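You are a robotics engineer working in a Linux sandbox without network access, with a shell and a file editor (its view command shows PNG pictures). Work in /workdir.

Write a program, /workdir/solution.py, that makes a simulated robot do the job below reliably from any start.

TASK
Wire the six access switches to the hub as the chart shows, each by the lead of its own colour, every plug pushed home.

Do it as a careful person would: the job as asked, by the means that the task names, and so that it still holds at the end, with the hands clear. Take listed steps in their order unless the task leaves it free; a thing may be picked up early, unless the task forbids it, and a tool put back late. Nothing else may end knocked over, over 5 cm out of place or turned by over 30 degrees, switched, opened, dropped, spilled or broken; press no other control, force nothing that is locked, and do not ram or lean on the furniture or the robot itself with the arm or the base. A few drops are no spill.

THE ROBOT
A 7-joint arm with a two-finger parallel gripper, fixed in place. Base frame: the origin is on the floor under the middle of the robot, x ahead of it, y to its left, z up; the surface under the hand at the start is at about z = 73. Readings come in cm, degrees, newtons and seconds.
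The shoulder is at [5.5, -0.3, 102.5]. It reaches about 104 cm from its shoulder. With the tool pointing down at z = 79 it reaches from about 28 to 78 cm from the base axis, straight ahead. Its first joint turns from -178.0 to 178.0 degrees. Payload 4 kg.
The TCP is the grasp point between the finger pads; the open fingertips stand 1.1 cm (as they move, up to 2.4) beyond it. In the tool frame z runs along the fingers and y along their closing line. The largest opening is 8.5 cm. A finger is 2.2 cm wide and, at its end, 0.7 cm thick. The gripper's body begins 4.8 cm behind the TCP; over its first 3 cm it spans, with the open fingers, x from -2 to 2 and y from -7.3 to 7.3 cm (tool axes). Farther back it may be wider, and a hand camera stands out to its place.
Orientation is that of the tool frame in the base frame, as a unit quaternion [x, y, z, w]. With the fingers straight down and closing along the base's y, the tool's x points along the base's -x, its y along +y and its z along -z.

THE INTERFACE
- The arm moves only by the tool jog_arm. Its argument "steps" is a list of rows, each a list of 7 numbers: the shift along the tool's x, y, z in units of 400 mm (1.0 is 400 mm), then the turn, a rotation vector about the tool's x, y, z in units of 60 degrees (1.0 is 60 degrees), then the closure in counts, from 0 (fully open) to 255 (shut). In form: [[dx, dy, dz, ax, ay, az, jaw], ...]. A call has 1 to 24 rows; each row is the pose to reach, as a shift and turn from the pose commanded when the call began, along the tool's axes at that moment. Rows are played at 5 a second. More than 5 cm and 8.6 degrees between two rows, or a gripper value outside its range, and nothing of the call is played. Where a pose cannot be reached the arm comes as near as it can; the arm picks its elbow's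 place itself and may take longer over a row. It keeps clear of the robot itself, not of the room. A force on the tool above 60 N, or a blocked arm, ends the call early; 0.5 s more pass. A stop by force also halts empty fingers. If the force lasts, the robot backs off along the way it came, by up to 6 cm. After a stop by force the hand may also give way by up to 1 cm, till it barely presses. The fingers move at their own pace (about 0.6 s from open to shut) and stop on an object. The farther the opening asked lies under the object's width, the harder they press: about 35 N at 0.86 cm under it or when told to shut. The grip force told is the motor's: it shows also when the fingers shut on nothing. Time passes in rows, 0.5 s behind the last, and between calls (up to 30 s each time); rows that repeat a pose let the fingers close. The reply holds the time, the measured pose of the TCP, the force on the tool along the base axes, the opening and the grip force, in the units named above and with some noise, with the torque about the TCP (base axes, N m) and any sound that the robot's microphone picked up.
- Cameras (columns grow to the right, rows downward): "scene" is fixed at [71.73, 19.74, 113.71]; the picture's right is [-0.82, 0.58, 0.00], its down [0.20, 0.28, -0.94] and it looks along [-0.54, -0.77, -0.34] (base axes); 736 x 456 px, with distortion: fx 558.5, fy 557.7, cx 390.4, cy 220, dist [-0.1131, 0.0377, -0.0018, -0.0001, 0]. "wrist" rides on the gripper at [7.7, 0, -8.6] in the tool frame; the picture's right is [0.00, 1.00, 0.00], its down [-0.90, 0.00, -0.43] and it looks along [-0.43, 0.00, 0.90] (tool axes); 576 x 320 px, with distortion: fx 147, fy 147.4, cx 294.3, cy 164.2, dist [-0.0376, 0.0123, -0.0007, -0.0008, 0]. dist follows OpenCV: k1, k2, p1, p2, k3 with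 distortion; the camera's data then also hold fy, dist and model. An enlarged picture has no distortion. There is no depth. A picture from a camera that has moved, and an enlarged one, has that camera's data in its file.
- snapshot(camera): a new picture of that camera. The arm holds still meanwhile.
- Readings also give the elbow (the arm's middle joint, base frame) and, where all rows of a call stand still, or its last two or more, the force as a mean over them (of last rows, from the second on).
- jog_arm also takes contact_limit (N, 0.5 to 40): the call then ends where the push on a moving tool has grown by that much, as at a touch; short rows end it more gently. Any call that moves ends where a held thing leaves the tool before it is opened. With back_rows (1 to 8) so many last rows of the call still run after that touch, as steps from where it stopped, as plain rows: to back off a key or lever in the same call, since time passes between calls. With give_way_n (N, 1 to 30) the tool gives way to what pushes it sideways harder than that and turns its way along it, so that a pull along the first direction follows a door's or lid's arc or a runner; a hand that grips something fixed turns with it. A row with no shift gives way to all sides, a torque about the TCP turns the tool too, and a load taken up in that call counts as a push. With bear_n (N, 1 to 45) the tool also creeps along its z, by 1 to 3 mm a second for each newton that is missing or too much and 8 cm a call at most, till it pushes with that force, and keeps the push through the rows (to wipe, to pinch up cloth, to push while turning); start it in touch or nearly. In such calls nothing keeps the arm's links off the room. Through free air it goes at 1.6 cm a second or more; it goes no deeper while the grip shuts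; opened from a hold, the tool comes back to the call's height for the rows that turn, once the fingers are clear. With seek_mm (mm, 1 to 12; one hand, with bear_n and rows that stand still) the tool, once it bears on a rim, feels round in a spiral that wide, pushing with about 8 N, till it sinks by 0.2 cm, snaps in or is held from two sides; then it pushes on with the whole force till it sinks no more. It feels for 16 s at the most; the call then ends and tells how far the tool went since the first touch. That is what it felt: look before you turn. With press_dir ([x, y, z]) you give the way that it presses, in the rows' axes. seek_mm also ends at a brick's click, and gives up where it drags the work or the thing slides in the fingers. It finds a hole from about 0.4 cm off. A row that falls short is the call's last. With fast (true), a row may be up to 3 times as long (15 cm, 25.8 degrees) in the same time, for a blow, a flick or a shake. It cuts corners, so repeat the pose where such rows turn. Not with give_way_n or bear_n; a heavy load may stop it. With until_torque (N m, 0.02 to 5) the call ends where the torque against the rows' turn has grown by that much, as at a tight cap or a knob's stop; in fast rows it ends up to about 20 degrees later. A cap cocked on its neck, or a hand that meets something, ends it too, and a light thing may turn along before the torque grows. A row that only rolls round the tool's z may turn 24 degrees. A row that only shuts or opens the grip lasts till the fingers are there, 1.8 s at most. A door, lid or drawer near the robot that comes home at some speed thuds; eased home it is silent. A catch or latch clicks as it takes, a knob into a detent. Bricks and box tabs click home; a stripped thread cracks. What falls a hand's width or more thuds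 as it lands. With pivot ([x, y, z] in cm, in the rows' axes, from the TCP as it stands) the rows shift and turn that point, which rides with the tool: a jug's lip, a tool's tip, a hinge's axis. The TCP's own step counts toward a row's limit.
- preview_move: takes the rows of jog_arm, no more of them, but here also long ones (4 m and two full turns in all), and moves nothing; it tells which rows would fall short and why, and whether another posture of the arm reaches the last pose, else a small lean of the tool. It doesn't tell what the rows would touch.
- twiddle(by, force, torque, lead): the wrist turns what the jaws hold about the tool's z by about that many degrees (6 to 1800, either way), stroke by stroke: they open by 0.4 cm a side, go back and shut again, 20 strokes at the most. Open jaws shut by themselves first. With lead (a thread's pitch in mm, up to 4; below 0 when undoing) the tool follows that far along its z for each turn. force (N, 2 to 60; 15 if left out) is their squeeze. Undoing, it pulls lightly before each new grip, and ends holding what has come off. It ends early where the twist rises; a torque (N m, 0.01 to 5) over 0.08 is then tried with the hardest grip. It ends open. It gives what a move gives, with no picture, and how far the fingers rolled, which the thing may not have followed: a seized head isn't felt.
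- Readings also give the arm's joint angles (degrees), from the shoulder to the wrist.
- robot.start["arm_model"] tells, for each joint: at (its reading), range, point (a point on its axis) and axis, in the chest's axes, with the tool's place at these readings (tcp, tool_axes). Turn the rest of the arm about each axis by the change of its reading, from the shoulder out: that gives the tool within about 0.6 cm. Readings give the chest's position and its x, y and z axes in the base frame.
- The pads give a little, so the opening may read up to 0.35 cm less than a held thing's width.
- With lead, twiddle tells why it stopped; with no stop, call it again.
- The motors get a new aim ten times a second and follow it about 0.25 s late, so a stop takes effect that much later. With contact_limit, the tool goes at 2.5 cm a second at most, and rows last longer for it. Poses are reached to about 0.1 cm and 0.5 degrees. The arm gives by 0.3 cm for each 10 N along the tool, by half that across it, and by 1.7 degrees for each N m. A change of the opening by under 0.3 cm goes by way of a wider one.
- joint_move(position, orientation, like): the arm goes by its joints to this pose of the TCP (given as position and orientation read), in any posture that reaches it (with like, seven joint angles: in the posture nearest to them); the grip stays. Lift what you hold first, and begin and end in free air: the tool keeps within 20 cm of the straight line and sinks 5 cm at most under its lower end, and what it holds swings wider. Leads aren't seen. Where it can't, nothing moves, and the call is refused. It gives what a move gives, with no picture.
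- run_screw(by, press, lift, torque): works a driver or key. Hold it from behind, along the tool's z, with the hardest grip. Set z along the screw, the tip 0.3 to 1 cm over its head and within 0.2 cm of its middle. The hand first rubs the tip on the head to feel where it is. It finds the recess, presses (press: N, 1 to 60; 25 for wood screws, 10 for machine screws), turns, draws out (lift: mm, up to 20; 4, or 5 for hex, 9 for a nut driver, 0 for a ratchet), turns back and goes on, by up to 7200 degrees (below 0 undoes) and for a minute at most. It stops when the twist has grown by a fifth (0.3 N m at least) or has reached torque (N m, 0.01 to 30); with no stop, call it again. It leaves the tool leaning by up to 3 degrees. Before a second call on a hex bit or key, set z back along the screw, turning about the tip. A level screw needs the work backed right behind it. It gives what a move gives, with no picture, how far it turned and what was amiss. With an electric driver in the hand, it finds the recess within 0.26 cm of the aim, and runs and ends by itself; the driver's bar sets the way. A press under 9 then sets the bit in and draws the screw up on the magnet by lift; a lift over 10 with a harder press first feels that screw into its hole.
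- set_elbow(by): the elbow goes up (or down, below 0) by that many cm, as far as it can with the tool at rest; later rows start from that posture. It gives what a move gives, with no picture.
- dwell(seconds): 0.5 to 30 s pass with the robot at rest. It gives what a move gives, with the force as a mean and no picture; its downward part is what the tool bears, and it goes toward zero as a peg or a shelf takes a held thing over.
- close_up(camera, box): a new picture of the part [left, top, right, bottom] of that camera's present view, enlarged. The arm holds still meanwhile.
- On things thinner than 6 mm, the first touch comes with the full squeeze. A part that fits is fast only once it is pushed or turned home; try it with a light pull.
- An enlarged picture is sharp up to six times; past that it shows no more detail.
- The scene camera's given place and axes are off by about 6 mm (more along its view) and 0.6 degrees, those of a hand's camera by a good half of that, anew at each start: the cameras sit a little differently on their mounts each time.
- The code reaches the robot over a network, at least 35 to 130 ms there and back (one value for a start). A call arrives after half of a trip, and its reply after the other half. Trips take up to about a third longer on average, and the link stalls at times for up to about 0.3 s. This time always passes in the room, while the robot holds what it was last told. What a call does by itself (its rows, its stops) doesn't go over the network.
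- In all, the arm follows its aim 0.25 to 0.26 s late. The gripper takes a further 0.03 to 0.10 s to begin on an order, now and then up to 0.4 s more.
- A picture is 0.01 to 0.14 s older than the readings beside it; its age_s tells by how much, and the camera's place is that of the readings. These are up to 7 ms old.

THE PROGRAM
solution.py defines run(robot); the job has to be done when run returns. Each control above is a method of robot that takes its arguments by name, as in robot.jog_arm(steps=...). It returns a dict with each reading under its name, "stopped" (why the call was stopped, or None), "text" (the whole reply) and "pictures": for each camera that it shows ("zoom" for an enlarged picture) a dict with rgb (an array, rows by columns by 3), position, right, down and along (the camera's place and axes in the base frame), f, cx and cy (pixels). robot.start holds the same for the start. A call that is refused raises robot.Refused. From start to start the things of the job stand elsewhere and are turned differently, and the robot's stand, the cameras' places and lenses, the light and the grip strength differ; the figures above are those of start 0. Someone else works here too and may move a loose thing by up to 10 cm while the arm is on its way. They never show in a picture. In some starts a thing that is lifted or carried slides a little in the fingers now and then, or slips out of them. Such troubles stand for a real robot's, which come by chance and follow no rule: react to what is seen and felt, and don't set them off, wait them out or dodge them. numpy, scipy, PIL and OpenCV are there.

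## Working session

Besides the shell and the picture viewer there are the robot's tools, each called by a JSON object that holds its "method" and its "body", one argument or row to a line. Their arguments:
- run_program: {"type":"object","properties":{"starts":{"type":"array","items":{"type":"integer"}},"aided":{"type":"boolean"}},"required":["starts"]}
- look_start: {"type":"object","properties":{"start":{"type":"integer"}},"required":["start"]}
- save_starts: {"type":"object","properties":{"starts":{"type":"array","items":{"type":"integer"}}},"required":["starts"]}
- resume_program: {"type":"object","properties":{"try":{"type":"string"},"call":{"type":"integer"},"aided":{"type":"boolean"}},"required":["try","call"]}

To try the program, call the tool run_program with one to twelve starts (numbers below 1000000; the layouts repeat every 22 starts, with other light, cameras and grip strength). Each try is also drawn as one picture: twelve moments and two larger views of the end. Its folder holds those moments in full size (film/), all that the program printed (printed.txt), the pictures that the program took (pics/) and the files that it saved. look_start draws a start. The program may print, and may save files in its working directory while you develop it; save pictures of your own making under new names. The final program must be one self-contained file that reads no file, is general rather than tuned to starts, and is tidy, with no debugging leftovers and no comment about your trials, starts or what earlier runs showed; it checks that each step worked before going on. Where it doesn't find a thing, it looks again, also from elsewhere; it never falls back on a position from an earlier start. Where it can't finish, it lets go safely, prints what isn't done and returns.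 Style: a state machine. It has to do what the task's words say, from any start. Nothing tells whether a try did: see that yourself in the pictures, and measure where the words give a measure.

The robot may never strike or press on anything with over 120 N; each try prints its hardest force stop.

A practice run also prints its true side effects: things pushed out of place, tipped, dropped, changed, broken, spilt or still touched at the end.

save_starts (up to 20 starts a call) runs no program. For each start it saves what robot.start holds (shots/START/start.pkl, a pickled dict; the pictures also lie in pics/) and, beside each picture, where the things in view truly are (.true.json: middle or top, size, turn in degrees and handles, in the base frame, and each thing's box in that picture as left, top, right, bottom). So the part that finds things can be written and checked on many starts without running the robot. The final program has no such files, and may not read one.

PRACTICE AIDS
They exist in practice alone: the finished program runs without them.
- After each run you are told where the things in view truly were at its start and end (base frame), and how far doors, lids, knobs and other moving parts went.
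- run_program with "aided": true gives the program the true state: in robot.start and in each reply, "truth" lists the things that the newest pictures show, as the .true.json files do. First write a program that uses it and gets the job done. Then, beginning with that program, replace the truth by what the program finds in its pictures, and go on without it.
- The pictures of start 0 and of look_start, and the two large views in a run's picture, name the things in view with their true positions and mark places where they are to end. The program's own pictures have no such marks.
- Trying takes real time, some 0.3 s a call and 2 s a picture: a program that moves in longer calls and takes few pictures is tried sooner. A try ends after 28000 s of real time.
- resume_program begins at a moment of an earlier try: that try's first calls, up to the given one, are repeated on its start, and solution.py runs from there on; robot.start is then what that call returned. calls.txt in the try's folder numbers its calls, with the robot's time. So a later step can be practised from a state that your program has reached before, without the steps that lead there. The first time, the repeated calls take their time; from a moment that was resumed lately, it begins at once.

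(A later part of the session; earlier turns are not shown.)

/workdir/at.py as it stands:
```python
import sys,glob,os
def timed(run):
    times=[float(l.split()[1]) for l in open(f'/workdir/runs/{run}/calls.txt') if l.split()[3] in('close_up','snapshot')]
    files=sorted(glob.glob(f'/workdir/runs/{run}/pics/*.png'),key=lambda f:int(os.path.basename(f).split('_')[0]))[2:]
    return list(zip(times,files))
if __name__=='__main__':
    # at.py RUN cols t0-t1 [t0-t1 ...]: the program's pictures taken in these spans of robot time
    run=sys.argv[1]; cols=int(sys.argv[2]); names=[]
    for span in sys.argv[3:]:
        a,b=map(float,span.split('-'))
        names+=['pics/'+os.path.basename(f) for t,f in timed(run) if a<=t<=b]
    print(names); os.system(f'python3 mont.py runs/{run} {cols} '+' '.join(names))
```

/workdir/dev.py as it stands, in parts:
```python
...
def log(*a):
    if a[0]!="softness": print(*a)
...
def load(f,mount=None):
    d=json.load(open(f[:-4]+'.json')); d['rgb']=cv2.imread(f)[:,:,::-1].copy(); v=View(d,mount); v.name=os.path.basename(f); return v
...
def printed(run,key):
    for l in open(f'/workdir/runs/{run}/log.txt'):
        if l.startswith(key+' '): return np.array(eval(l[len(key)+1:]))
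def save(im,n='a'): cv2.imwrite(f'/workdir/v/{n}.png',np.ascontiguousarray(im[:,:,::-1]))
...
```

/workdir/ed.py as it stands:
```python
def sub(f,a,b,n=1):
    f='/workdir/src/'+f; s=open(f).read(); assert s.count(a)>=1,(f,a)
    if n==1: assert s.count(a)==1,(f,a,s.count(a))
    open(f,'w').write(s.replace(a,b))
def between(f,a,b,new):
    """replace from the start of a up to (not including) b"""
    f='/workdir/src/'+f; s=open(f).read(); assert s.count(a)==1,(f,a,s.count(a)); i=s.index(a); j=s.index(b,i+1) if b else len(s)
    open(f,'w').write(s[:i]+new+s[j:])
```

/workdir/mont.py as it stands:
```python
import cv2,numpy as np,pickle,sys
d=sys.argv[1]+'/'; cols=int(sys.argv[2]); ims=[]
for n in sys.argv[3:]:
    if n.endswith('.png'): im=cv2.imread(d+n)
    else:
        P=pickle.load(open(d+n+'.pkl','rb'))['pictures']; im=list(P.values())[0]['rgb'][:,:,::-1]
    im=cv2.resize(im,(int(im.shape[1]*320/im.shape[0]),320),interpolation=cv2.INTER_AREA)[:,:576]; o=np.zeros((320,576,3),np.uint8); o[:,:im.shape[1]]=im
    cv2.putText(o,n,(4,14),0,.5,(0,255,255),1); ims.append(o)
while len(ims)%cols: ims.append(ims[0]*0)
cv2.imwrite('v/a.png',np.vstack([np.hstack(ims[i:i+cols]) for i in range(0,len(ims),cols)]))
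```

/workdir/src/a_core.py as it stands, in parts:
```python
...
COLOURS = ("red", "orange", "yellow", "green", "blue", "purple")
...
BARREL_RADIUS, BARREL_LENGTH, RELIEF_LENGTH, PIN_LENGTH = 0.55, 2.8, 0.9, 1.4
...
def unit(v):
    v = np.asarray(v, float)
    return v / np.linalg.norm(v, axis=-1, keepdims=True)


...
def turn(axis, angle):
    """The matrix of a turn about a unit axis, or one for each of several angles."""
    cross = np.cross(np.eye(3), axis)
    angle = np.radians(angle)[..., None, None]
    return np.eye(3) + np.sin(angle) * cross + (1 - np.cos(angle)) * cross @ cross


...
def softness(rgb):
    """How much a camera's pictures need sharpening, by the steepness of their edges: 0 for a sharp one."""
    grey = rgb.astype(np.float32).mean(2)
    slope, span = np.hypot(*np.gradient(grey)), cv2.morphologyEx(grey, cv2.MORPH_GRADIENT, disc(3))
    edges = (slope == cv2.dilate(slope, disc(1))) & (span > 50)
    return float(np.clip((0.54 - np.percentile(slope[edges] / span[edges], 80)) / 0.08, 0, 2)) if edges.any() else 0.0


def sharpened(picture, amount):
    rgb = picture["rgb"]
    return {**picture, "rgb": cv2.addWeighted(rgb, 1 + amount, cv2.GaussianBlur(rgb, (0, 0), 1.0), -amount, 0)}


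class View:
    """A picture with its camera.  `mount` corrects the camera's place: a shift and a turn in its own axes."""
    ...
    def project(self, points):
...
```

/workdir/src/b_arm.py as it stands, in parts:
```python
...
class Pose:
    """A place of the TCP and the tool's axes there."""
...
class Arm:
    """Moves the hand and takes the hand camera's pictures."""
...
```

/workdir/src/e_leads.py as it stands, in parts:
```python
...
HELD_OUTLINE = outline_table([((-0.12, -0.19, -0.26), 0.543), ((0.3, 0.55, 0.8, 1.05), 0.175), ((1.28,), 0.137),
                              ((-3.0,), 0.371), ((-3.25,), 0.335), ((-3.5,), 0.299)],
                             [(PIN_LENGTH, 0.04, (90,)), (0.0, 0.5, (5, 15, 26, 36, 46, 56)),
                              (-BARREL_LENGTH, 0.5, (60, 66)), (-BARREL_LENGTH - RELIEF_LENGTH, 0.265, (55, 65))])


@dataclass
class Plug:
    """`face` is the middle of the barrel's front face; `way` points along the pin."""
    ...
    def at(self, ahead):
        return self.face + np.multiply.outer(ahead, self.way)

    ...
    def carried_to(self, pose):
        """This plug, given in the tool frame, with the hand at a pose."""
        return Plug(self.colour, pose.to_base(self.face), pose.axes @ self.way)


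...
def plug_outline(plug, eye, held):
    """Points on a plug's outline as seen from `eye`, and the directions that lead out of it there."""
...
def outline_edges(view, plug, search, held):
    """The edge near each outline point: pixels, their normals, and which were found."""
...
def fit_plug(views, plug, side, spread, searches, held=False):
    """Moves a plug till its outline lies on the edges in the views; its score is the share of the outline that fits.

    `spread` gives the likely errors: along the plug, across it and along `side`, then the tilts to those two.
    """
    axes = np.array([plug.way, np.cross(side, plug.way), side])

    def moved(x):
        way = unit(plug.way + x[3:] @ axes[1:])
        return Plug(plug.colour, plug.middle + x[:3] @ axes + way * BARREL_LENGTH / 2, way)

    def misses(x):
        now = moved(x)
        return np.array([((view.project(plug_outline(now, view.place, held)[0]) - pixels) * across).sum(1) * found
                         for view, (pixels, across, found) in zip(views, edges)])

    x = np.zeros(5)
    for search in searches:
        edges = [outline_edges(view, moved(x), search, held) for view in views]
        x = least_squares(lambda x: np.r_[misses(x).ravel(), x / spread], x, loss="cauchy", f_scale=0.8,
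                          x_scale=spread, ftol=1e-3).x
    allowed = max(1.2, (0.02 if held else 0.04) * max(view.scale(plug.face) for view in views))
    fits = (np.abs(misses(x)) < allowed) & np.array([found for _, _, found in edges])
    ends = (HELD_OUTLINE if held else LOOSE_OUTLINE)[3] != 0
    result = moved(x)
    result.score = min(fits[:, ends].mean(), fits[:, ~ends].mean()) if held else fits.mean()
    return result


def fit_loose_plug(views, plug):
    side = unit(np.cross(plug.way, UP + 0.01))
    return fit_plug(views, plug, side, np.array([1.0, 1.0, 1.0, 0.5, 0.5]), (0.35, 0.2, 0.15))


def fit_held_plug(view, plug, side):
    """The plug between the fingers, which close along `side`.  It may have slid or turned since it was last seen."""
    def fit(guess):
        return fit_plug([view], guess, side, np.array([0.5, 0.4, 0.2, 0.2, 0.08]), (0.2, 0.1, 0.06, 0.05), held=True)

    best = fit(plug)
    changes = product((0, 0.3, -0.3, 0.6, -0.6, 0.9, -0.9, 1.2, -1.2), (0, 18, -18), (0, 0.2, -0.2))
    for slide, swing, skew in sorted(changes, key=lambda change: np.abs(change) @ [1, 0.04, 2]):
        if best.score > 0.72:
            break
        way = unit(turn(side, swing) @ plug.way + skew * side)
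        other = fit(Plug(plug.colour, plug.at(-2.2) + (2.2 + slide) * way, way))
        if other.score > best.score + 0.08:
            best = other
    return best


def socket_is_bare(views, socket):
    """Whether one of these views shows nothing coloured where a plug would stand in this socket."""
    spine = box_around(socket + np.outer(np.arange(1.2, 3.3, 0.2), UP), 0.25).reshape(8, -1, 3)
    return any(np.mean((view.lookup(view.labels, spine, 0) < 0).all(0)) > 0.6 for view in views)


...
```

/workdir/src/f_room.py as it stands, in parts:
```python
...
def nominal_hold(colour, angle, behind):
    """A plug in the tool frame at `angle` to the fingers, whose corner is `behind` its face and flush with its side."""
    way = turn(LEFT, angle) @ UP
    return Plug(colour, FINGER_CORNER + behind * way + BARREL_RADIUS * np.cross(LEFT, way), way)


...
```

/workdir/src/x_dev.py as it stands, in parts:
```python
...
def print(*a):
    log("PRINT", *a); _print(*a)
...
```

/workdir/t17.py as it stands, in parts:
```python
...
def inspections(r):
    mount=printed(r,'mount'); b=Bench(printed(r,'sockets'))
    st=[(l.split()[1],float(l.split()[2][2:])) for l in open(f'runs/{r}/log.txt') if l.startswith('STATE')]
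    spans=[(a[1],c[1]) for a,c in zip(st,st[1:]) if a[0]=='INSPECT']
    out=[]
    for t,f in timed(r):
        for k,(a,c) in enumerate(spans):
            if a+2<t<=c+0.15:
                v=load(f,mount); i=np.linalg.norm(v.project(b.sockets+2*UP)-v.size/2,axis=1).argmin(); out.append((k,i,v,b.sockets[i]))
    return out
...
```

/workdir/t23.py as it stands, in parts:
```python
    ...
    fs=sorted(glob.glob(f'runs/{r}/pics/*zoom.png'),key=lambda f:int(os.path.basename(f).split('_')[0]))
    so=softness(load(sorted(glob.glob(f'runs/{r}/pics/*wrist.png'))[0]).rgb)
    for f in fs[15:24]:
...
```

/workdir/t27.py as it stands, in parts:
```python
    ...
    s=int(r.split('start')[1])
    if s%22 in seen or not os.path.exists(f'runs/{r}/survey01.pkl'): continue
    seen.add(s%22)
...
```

View /workdir/v/a.png

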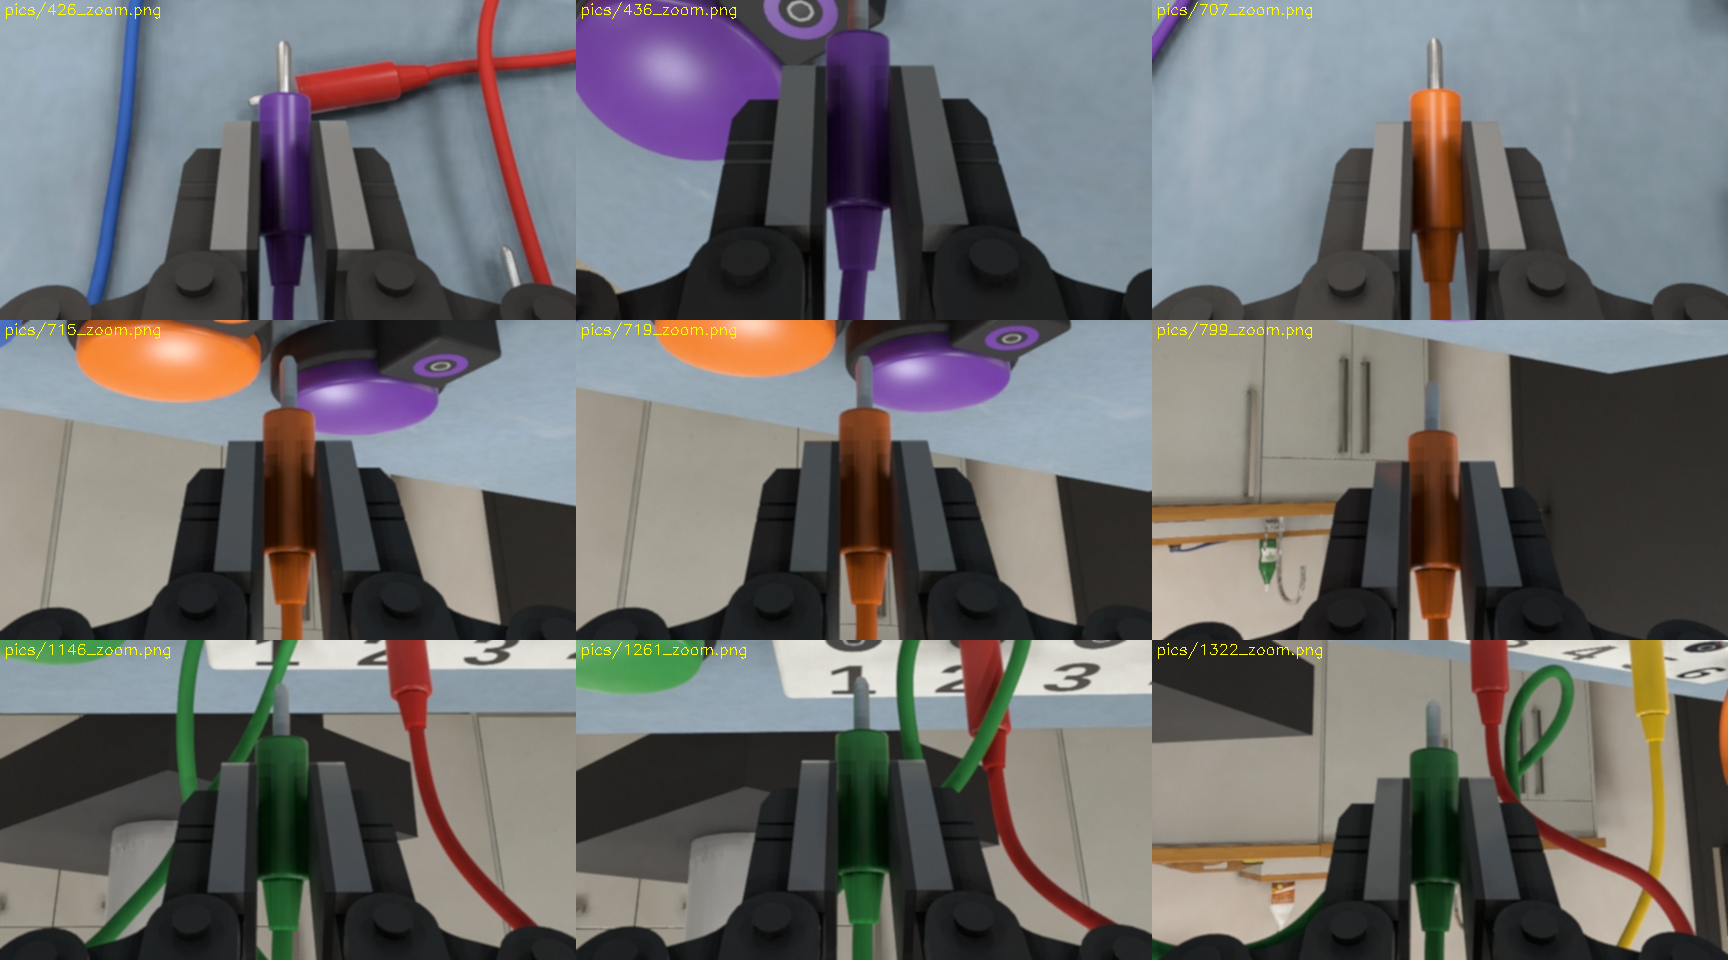

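```bash
cd /workdir && cat > mkholds.py <<'E'
from dev import *
from at import timed
out=[]
for r in sorted(os.listdir('runs')):
    if not r.startswith(('016','017','022')) or not os.path.exists(f'runs/{r}/survey01.pkl'): continue
    T=timed(r); mount=printed(r,'mount')
    wf=sorted(glob.glob(f'runs/{r}/pics/*wrist.png'))[0]; w=load(wf); so=softness(w.rgb)
    d=json.load(open(wf[:-4]+'.json'))
    sp=f'shots/{int(r.split("start")[1])}/start.pkl'
    st=pickle.load(open(sp if os.path.exists(sp) else 'shots/0/start.pkl','rb'))
    class R: start=st
    arm=Arm(R)
    L=open(f'runs/{r}/log.txt').read().split('\n'); ok=False; group=0
    for i,l in enumerate(L):
        if l.startswith('chosen'): colour=COLOURS.index(l.split()[2]); ok=False; group+=1; pick='PICK' in l and 'None' not in l
        if l.startswith('regrasp') and 'None' not in l:
            c,wd,tl=eval(l[8:]); ok=pick and tl==50 and c<0.25
        if l.startswith('down'): dz=float(l.split('[')[1].split(']')[0].split()[2])
        if l.startswith('hold') and ok:
            first=L[i-1].startswith('down')
            t=float((L[i+1] if first else L[i-1]).split('t=')[1].split()[0])
            cand=[(abs(tt-t),f) for tt,f in T if abs(tt-t)<0.45 and cv2.imread(f).shape[1]==576]
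            if not cand: continue
            f=min(cand)[1]; v=load(f,mount)
            axes=np.linalg.solve(arm.lens_axes,v.told_axes).T; pose=Pose(v.told_place-axes@arm.lens_place,axes)
            out.append(dict(run=r,group=group,file=f,mount=mount,soft=so,colour=colour,pose=(pose.place,pose.axes),dz=dz,first=first,line=l,next=L[i+1]))
pickle.dump(out,open('holds.pkl','wb')); print(len(out))
E
python3 mkholds.py; cat > t29.py <<'E'
from dev import *
H=pickle.load(open('holds.pkl','rb'))
def setup(h,soft=None):
    d=json.load(open(h['file'][:-4]+'.json')); d['rgb']=cv2.imread(h['file'])[:,:,::-1].copy()
    v=View(sharpened(d,h['soft'] if soft is None else soft),h['mount']); pose=Pose(*h['pose'])
    return v,pose,nominal_hold(h['colour'],40,2.1).carried_to(pose)
def err(p,g,pose):
    ch,n=p.at(PIN_LENGTH)-g.at(PIN_LENGTH),np.cross(pose.axes[:,1],g.way)
    return np.r_[ch@g.way,ch@n,ch@pose.axes[:,1],np.degrees([p.way@n,p.way@pose.axes[:,1]]),p.score]
if __name__=='__main__':
    ims=[]
    for h in H:
        if h['run']=='022_start37' and os.path.basename(h['file']).split('_')[0] in('426','715','719','1146','1261','707'):
            v,pose,g=setup(h)
            p=fit_plug([v],g,pose.axes[:,1],np.array([0.5,0.4,0.2,0.2,0.08]),(0.2,0.1,0.06,0.05),held=True)
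            q=fit_plug([v],g,pose.axes[:,1],np.array([0.3,0.06,0.1,0.02,0.015]),(0.2,0.1,0.06,0.05),held=True)
            print(h['file'][-13:],err(p,g,pose).round(2),err(q,g,pose).round(2))
            im=cv2.resize(v.rgb[:,238:338],None,fx=3,fy=3,interpolation=cv2.INTER_CUBIC)
            px,ac,fo=outline_edges(v,q,0.05,True); mod=v.project(plug_outline(q,v.place,True)[0])
            for a,m,f in zip(px,mod,fo):
                good=f and np.linalg.norm(a-m)<1.2
                cv2.circle(im,tuple(np.rint((m-[238,0])*3+1).astype(int).tolist()),2,(0,255,0) if good else (255,0,0) if f else (0,0,255),-1)
            ims.append(im)
    save(np.hstack(ims))
E
python3 t29.py
```

```text
Traceback (most recent call last):
  File "/workdir/mkholds.py", line 21, in <module>
    t=float((L[i+1] if first else L[i-1]).split('t=')[1].split()[0])
            ~~~~~~~~~~~~~~~~~~~~~~~~~~~~~~~~~~~~~~~~~^^^
IndexError: list index out of range
Traceback (most recent call last):
  File "/workdir/t29.py", line 2, in <module>
    H=pickle.load(open('holds.pkl','rb'))
                  ~~~~^^^^^^^^^^^^^^^^^^
FileNotFoundError: [Errno 2] No such file or directory: 'holds.pkl'
```

View /workdir/v/a.png

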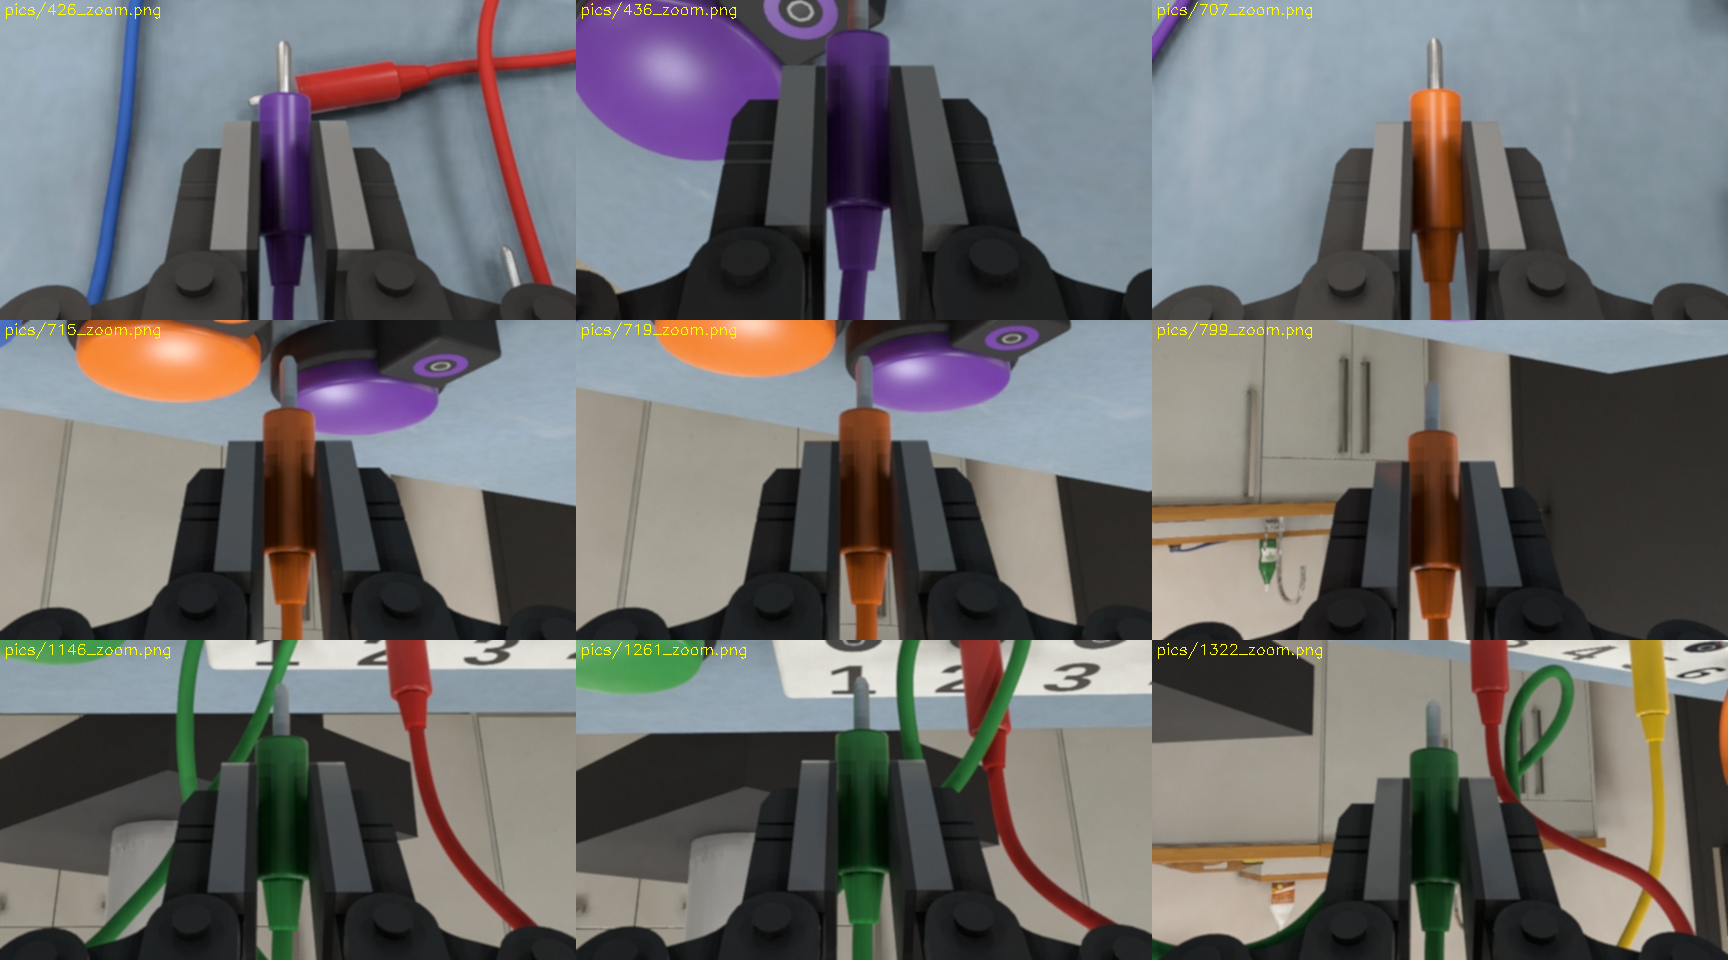

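```bash
cd /workdir && python3 - <<'E'
s=open('mkholds.py').read()
s=s.replace("            t=float(","            if 't=' not in (L[i+1] if first else L[i-1]): continue\n            t=float(")
open('mkholds.py','w').write(s)
E
python3 mkholds.py && python3 t29.py
```

```text
Traceback (most recent call last):
  File "/workdir/mkholds.py", line 6, in <module>
    T=timed(r); mount=printed(r,'mount')
  File "/workdir/at.py", line 3, in timed
    times=[float(l.split()[1]) for l in open(f'/workdir/runs/{run}/calls.txt') if l.split()[3] in('close_up','snapshot')]
                                        ~~~~^^^^^^^^^^^^^^^^^^^^^^^^^^^^^^^^^^
FileNotFoundError: [Errno 2] No such file or directory: '/workdir/runs/022_start106/calls.txt'
```

```bash
cd /workdir && sed -i "s#f'runs/{r}/survey01.pkl'): continue#f'runs/{r}/survey01.pkl') or not os.path.exists(f'runs/{r}/calls.txt'): continue#" mkholds.py && python3 mkholds.py && python3 t29.py
```

```text
286
/426_zoom.png [-0.04 -0.1  -0.   -0.53  0.92  0.59] [-0.04 -0.08 -0.01 -0.41  0.9   0.59]
/707_zoom.png [ 0.03 -0.09 -0.07 -0.11  0.03  0.95] [ 0.03 -0.08 -0.07 -0.16  0.02  0.95]
/715_zoom.png [ 0.02 -0.02 -0.05  1.13  0.25  0.86] [ 0.02 -0.02 -0.05  0.69  0.23  0.86]
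/719_zoom.png [ 0.02 -0.02 -0.04  0.68  0.33  0.86] [ 0.02 -0.03 -0.05  0.33  0.29  0.86]
1146_zoom.png [-0.09  0.17 -0.07  3.47  0.03  0.68] [-0.08  0.04 -0.07  0.75  0.12  0.82]
1261_zoom.png [ 0.02 -0.02 -0.06  0.78  0.11  0.86] [ 0.01 -0.02 -0.06  0.23  0.15  0.86]
```

View /workdir/v/a.png

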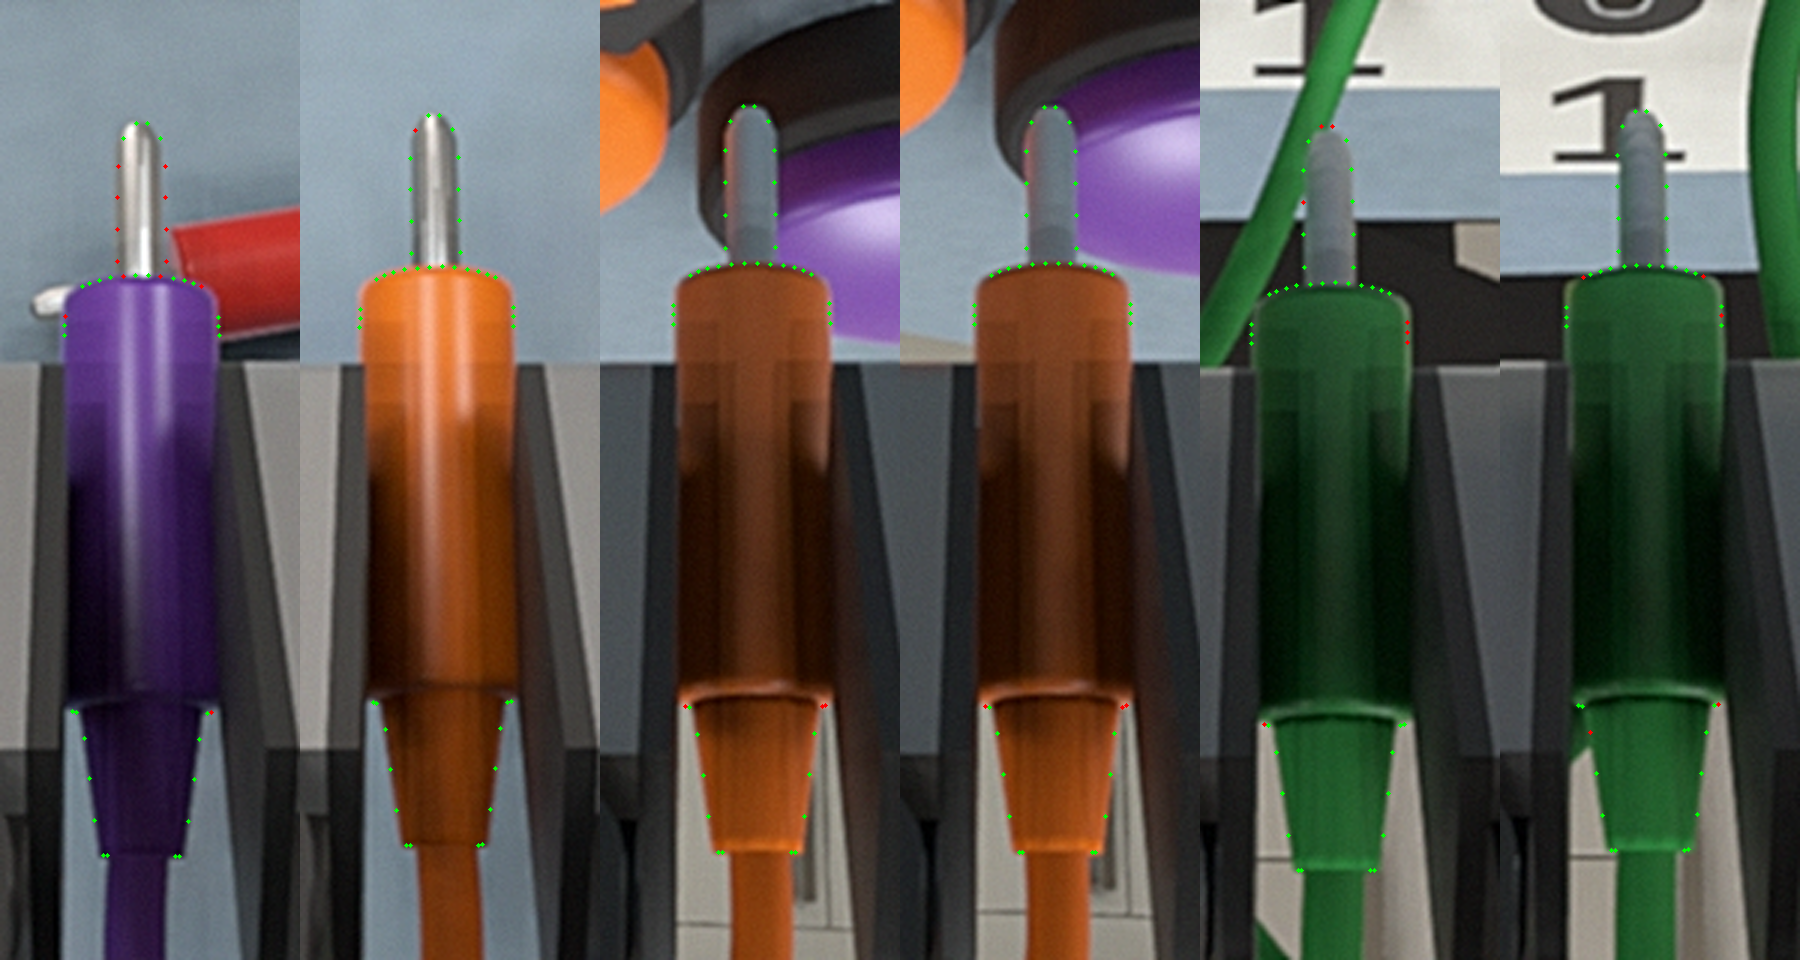

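```bash
cd /workdir && cat > e.py <<'E'
from ed import *
between('e_leads.py','''    ends = (HELD_OUTLINE if held''','''def fit_loose_plug''','''    result = moved(x)
    result.score = np.mean([fits[:, part].mean() for part in HELD_PARTS]) if held else fits.mean()
    return result


''')
sub('e_leads.py','''(55, 65))])
''','''(55, 65))])
HELD_PARTS = np.split(np.arange(HELD_OUTLINE.shape[1]), [22, 24, 36, 40])
''')
between('e_leads.py','def fit_held_plug','def socket_is_bare','''def fit_held_plug(view, plug, side, steady):
    """The plug between the fingers, which close along `side`, or None.

    The camera tells a turn of the plug less well than a slide, so a `steady` plug is first taken not to have turned.
    """
    def fit(guess, spread):
        return fit_plug([view], guess, side, np.array(spread), (0.2, 0.1, 0.06, 0.05), held=True)

    loose = (0.5, 0.3, 0.15, 0.15, 0.04)
    found = fit(plug, (0.4, 0.05, 0.1, 0.015, 0.015) if steady else loose)
    if found.score > 0.6:
        return found
    changes = product((0, 0.3, -0.3, 0.6, -0.6, 0.9, -0.9, 1.2, -1.2), (0, 14, -14, 28, -28), (0, 0.15, -0.15))
    for slide, swing, skew in sorted(changes, key=lambda change: np.abs(change) @ [1, 0.04, 6]):
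        way = unit(turn(side, swing) @ plug.way + skew * side)
        found = fit(Plug(plug.colour, plug.at(-2.2) + (2.2 + slide) * way, way), loose)
        if found.score > 0.75:
            return found
    return None


''')
E
python3 e.py; cat > t30.py <<'E'
from t29 import *
print(HELD_OUTLINE[0,20:].round(1))
for name,spread in (('tight',(0.4,0.05,0.1,0.015,0.015)),('loose',(0.5,0.3,0.15,0.15,0.04))):
    E=[]
    for h in H:
        v,pose,g=setup(h)
        E.append(np.r_[err(fit_plug([v],g,pose.axes[:,1],np.array(spread),(0.2,0.1,0.06,0.05),held=True),g,pose),h['dz'],h['first'],h['soft']])
    E=np.array(E); print(name); print(np.percentile(E[:,:6],[0,1,5,50,95,99,100],axis=0).round(2))
    print([(H[k]['run'][9:],H[k]['file'][-13:-9],E[k,:6].round(2).tolist()) for k in E[:,5].argsort()[:4]])
    np.save(name+'.npy',E)
E
python3 t30.py
```

```text
[-3.5 -3.5  1.4  1.4  0.   0.   0.   0.   0.   0.   0.   0.   0.   0.   0.   0.  -2.8 -2.8 -2.8 -2.8 -3.7 -3.7 -3.7 -3.7]
tight
[[-0.26 -0.69 -0.18 -6.22 -2.6   0.17]
 [-0.23 -0.29 -0.17 -2.48 -2.11  0.23]
 [-0.15 -0.15 -0.12 -0.69 -1.26  0.55]
 [ 0.05 -0.03 -0.03 -0.09 -0.01  0.97]
 [ 0.23  0.16  0.12  2.64  0.84  1.  ]
 [ 0.26  0.32  0.15  5.25  1.24  1.  ]
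 [ 0.34  0.36  0.17  6.3   1.61  1.  ]]
[('15', '1061', [-0.04, 0.03, -0.08, 0.27, -1.51, 0.17]), ('15', '1050', [-0.21, 0.02, -0.06, 0.08, -2.04, 0.18]), ('15', '1043', [-0.2, -0.01, -0.11, -0.2, -2.6, 0.22]), ('173', '/110', [-0.01, -0.09, -0.03, -0.19, -0.33, 0.24])]
loose
[[ -0.34  -0.67  -0.18 -13.    -2.57   0.25]
 [ -0.25  -0.31  -0.17  -6.33  -1.81   0.33]
 [ -0.16  -0.17  -0.12  -2.31  -1.19   0.58]
 [  0.05  -0.04  -0.03  -0.18  -0.01   0.96]
 [  0.22   0.35   0.12   6.01   0.86   1.  ]
 [  0.27   0.75   0.16  18.81   1.24   1.  ]
 [  0.33   0.94   0.17  22.8    1.36   1.  ]]
[('15', '1061', [-0.19, 0.58, -0.03, 18.71, 0.69, 0.25]), ('15', '/562', [-0.07, 0.21, -0.06, 21.1, 0.03, 0.3]), ('15', '/785', [-0.17, 0.24, -0.1, 7.73, -1.98, 0.3]), ('15', '1074', [-0.24, 0.73, -0.06, 19.37, -0.77, 0.34])]
```

```bash
cd /workdir && cat > t31.py <<'E'
from t29 import *
T,Lo=np.load('tight.npy'),np.load('loose.npy')
for k in range(len(H)):
    if T[k,5]<0.72 or abs(T[k,3])>3 or abs(Lo[k,3])>6:
        h=H[k]; print(h['run'][9:],h['group'],h['file'][-13:-9],int(h['first']),'T',T[k,[0,1,3,5]].round(2).tolist(),'L',Lo[k,[0,1,3,5]].round(2).tolist(),'|',re.sub(' +',' ',h['line'][9:-6]),'|',h['next'][:13] if not h['first'] else '')
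E
python3 t31.py
```

```text
10 1 /107 1 T [0.19, -0.05, -0.64, 0.99] L [0.15, -0.24, -6.31, 0.98] | [ 0.12 -0.11 0.16] tilt [-1. 0.9] fit 1.0 | 
15 5 /400 0 T [0.01, 0.32, 5.76, 0.89] L [0.01, 0.33, 5.73, 0.89] | [ 0. 0.23 -0.04] tilt [ 3.8 -0.3] fit 0.91  | dab 0 0 0.79 
15 6 /462 1 T [0.34, -0.3, 0.07, 0.58] L [0.33, -0.37, -1.8, 0.59] | [ 0.09 -0.1 0.11] tilt [-0.5 0.4] fit 1.0  | 
15 7 /562 1 T [0.06, -0.69, 0.11, 0.31] L [-0.07, 0.21, 21.1, 0.3] | [ 0.11 -0.07 0.04] tilt [-0.6 -0.5] fit 0.95  | 
15 7 /569 0 T [-0.09, -0.29, 0.01, 0.45] L [-0.19, 0.46, 13.48, 0.57] | [0.11 0.22 0.03] tilt [ 4.6 -0.8] fit 0.86  | dab 0 0 0.83 
15 7 /581 0 T [-0.25, 0.18, 0.06, 0.34] L [-0.25, 0.74, 16.53, 0.39] | [ 0.04 -0.03 -0.01] tilt [-1.9 -0.3] fit 0.95  | dab 0 0 0.71 
15 7 /600 0 T [0.17, 0.31, 5.16, 1.0] L [0.17, 0.33, 5.2, 1.0] | [-0.19 0.19 -0.01] tilt [ 3.2 -1.1] fit 1.0  | dab 0 0 0.85 
15 10 /778 1 T [-0.13, -0.16, 0.03, 0.32] L [-0.15, 0.37, 22.8, 0.36] | [ 0.14 -0.11 -0. ] tilt [-0.7 -0.5] fit 1.0  | 
15 10 /785 0 T [0.0, 0.01, -0.0, 0.32] L [-0.17, 0.24, 7.73, 0.3] | [0.1 0.31 0.07] tilt [ 5.3 -0.7] fit 0.82  | dab 0 0 0.93 
15 10 /809 0 T [0.17, 0.36, 6.3, 0.92] L [0.17, 0.37, 6.26, 0.92] | [-0.11 0.4 -0.02] tilt [ 7.6 -0.8] fit 0.82  | dab 0 0 1.36 
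15 12 /913 0 T [0.17, 0.24, 4.17, 0.78] L [0.17, 0.26, 4.18, 0.78] | [0.09 0.31 0.01] tilt [ 5.1 -0.1] fit 0.82  | dab 0 0 0.77 
15 12 /948 0 T [0.1, 0.32, 5.85, 0.92] L [0.07, 0.51, 9.06, 0.91] | [0.01 0.34 0. ] tilt [ 6.4 -1.1] fit 0.82  | dab 0 0 1.33 
15 14 1043 1 T [-0.2, -0.01, -0.2, 0.22] L [-0.09, 0.01, 7.78, 0.47] | [ 0.21 -0.11 0.05] tilt [-0.6 0.3] fit 1.0  | 
15 14 1050 0 T [-0.21, 0.02, 0.08, 0.18] L [-0.34, 0.94, 15.08, 0.49] | [0.1 0.26 0.07] tilt [ 3.7 -0.1] fit 0.95  | dab 0 0 0.83 
15 14 1061 0 T [-0.04, 0.03, 0.27, 0.17] L [-0.19, 0.58, 18.71, 0.25] | [ 0.02 -0.07 -0. ] tilt [-1. -0.3] fit 1.0  | dab 0 0 0.7 [
15 14 1074 0 T [-0.2, 0.01, 0.05, 0.33] L [-0.24, 0.73, 19.37, 0.34] | [-0.04 0.03 -0.01] tilt [ 0.1 -0.5] fit 0.95  | dab 0 0 0.68 
15 26 1950 0 T [0.09, 0.01, 0.05, 0.65] L [0.08, 0.22, 4.14, 0.72] | [-0.08 -0.96 -0.08] tilt [-11.5 0.7] fit 0.82  | dab 0 0 1.33 
15 26 1973 0 T [0.07, 0.25, 4.31, 0.9] L [0.07, 0.27, 4.58, 0.9] | [-0.02 0.11 -0.02] tilt [1.6 0.3] fit 0.91  | dab 0 0 1.29 
21 3 /221 0 T [0.04, 0.11, 2.84, 1.0] L [0.01, 0.41, 8.8, 0.98] | [0.13 0.3 0.04] tilt [4. 0.3] fit 1.0  | dab 0 0 0.76 
21 4 /285 0 T [-0.02, -0.04, 0.19, 1.0] L [-0.04, 0.23, 6.1, 0.98] | [ 0.04 0.47 -0.06] tilt [ 6.9 -0.3] fit 0.91  | dab 0 0 1.35 
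5 5 /327 0 T [0.05, 0.15, 3.14, 0.88] L [0.05, 0.15, 3.37, 0.93] | [ 0.02 0.18 -0.05] tilt [4.2 0.7] fit 0.91  | dab 0 0 0.78 
7 8 /505 0 T [-0.17, 0.33, -0.06, 0.53] L [-0.31, 0.84, 3.76, 0.59] | [-0.04 0.12 -0.02] tilt [0.4 0.2] fit 0.95  | dab 0 0 0.74 
33 6 /499 0 T [0.07, -0.14, -3.08, 0.92] L [0.06, -0.13, -3.41, 0.99] | [ 0.05 -0.13 -0.12] tilt [-2.3 -0.5] fit 0.86 | dab 0 0 0.6 [
100 19 /983 1 T [0.04, -0.11, -0.2, 0.54] L [0.06, -0.16, -0.38, 0.99] | [ 0.01 -0.12 0.07] tilt [-0.1 -0.5] fit 0.95  | 
149 11 /667 0 T [0.15, 0.08, 1.37, 0.89] L [0.12, 0.38, 7.28, 0.88] | [ 0.14 -0.58 0.07] tilt [-10.6 0.5] fit 0.82  | dab 0 0 1.17 
149 11 /769 0 T [0.14, 0.2, 3.72, 1.0] L [0.14, 0.21, 3.79, 0.95] | [-0.25 0.79 -0.02] tilt [14.7 0.5] fit 1.0  | dab 0 0 1.01 
149 13 /890 0 T [-0.13, 0.3, -0.13, 0.47] L [-0.12, 0.13, -2.88, 0.48] | [-0.3 0.08 -0. ] tilt [ 1. -1.5] fit 0.55  | STATE CARRY t
149 13 /894 0 T [0.15, 0.16, -0.06, 0.56] L [0.06, 0.35, -0.21, 0.62] | [ 0.03 0.09 -0.03] tilt [ 2.8 -1.6] fit 0.64  | STATE CARRY t
149 13 /898 0 T [0.31, -0.23, -0.29, 0.43] L [0.13, 0.13, -2.43, 0.55] | [0.04 0.02 0.01] tilt [ 1.2 -1.2] fit 0.77  | dab 0 0 0.85 
159 12 /735 0 T [-0.01, 0.01, 0.04, 0.3] L [-0.1, -0.67, -13.0, 0.66] | [-0.65 0.18 0.01] tilt [1.7 0. ] fit 0.68  | dab 0 0 1.32 
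16 12 /745 1 T [0.24, -0.01, -0.13, 0.63] L [0.27, -0.1, -0.36, 0.67] | [ 0.14 -0.15 -0.05] tilt [-0.2 -1.3] fit 0.95  | 
16 12 /753 0 T [0.25, 0.07, 2.02, 0.69] L [0.11, 0.38, 1.3, 0.47] | [0.08 0.13 0.01] tilt [ 2.7 -0.7] fit 0.77  | dab 0 0 0.9 [
173 1 /110 1 T [-0.01, -0.09, -0.19, 0.24] L [-0.08, -0.37, -8.87, 0.44] | [-0.09 -0.07 0.01] tilt [-0.7 -0.3] fit 0.95  | 
173 11 /582 0 T [0.03, 0.13, 3.26, 0.98] L [0.03, 0.16, 4.17, 1.0] | [ 0.14 0.25 -0.06] tilt [4.6 0.6] fit 1.0  | dab 0 0 0.79 
37 7 /436 0 T [-0.05, -0.03, 0.1, 0.6] L [-0.05, 0.09, 3.05, 0.66] | [-0.17 0.3 0.05] tilt [-7. 7.7] fit 0.5  | STATE CARRY t
37 7 /440 0 T [-0.05, -0.05, -0.02, 0.64] L [-0.04, -0.05, 0.3, 0.63] | [-0.62 -0.62 0.46] tilt [-14.1 19.7] fit 0.64  | STATE CARRY t
37 7 /444 0 T [-0.05, -0.05, 0.0, 0.65] L [-0.04, -0.04, 0.49, 0.65] | [ 1.39 -2.35 0.24] tilt [-8.5 10.6] fit 0.59  | STATE CARRY t
37 22 1464 1 T [-0.07, -0.29, -6.22, 1.0] L [-0.09, -0.27, -6.48, 1.0] | [-0.03 -0.25 0.08] tilt [-6.5 -0.4] fit 1.0  | 
37 22 1472 0 T [-0.1, -0.22, -6.09, 0.98] L [-0.11, 0.46, 9.6, 0.9] | [-0.05 0.18 -0.11] tilt [ 0.2 -0.5] fit 0.91  | dab 0 0 0.8 [
```

```bash
cd /workdir && cat > t32.py <<'E'
from t29 import *
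T,Lo=np.load('tight.npy'),np.load('loose.npy')
for k in range(len(H)):
    if T[k,5]<0.6:
        h=H[k]; v,pose,g=setup(h); t=time.time(); p=fit_held_plug(v,g,pose.axes[:,1],True)
        print(h['run'][9:],h['group'],p and err(p,g,pose).round(2).tolist(),round(time.time()-t,1),end='; ')
print()
rng=np.random.default_rng(1)
good=[k for k in range(len(H)) if T[k,5]>0.75]
for slide,normal,swing in ((0.3,0,0),(-0.3,0,0),(0.6,0,0),(-0.9,0,0),(0,0.25,0),(0.3,0.3,0),(0,0,8),(0,0,-8),(0.3,0,16),(0,0,-20)):
    res=[];t=time.time()
    for k in rng.choice(good,14):
        v,pose,g=setup(H[k]); side=pose.axes[:,1]; true=fit_held_plug(v,g,side,True)
        way=turn(side,swing)@true.way; guess=Plug(g.colour,true.at(-2.1)+(2.1+slide)*way+normal*np.cross(side,way),way)
        a=fit_held_plug(v,guess,side,True); b=fit_held_plug(v,guess,side,False)
        res.append([np.nan if p is None else np.linalg.norm(err(p,true,pose)[1:3]) for p in (a,b)])
    res=np.array(res); print((slide,normal,swing),'ok steady',(res[:,0]<0.22).sum(),'loose',(res[:,1]<0.22).sum(),'either',(np.nanmin(res,1)<0.22).sum(),'none',np.isnan(res).sum(0),'worst',np.nanmax(res,0).round(2),round((time.time()-t)/28,1))
E
python3 t32.py 2>&1 | grep -v Warn
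```

```text
15 6 [0.22, -0.01, -0.01, -0.44, 0.38, 1.0] 0.1; 15 7 [0.31, -0.02, -0.07, -0.55, -0.62, 0.97] 0.1; 15 7 [0.3, 0.2, -0.09, 4.04, -0.86, 0.92] 0.1; 15 7 [0.29, 0.17, -0.06, 2.12, -0.43, 0.98] 0.1; 15 10 [0.31, -0.0, -0.07, -0.71, -0.61, 1.0] 0.1; 15 10 [0.3, 0.24, -0.08, 4.53, -0.75, 0.91] 0.1; 15 14 [0.39, -0.02, -0.01, -0.67, 0.27, 1.0] 0.1; 15 14 [0.34, 0.45, -0.03, 8.34, 0.12, 0.98] 0.1; 15 14 [0.37, 0.14, -0.06, 1.96, -0.47, 1.0] 0.1; 15 14 [0.32, 0.15, -0.07, 2.15, -0.67, 0.98] 0.1; 7 8 [-0.23, -0.09, 0.04, -0.04, 0.43, 0.99] 0.1; 100 19 [0.06, -0.16, -0.14, -0.38, -0.58, 0.99] 0.0; 149 13 [0.12, 1.19, 0.01, 14.41, -0.02, 0.78] 0.2; 149 13 [0.29, -0.12, -0.12, 0.32, -1.53, 0.83] 0.1; 149 13 [0.29, -0.17, -0.09, -1.55, -1.19, 0.84] 0.1; 159 12 None 3.5; 173 1 [-0.02, -0.08, 0.11, -0.65, -0.32, 1.0] 0.1; 
(0.3, 0, 0) ok steady 11 loose 10 either 12 none [0 0] worst [0.75 0.76] 0.1
(-0.3, 0, 0) ok steady 14 loose 13 either 14 none [0 0] worst [0.02 0.62] 0.1
(0.6, 0, 0) ok steady 12 loose 12 either 13 none [0 0] worst [0.34 1.28] 0.2
(-0.9, 0, 0) ok steady 13 loose 13 either 13 none [0 0] worst [0.37 0.37] 0.4
(0, 0.25, 0) ok steady 13 loose 12 either 13 none [0 0] worst [0.26 0.55] 0.0
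(0.3, 0.3, 0) ok steady 12 loose 12 either 12 none [0 0] worst [0.71 0.7 ] 0.1
(0, 0, 8) ok steady 1 loose 12 either 12 none [0 0] worst [0.5  1.07] 0.0
(0, 0, -8) ok steady 13 loose 13 either 13 none [0 0] worst [0.24 0.24] 0.0
(0.3, 0, 16) ok steady 11 loose 10 either 11 none [0 0] worst [1.88 2.56] 0.1
(0, 0, -20) ok steady 7 loose 9 either 9 none [0 0] worst [1.16 1.04] 0.1
```

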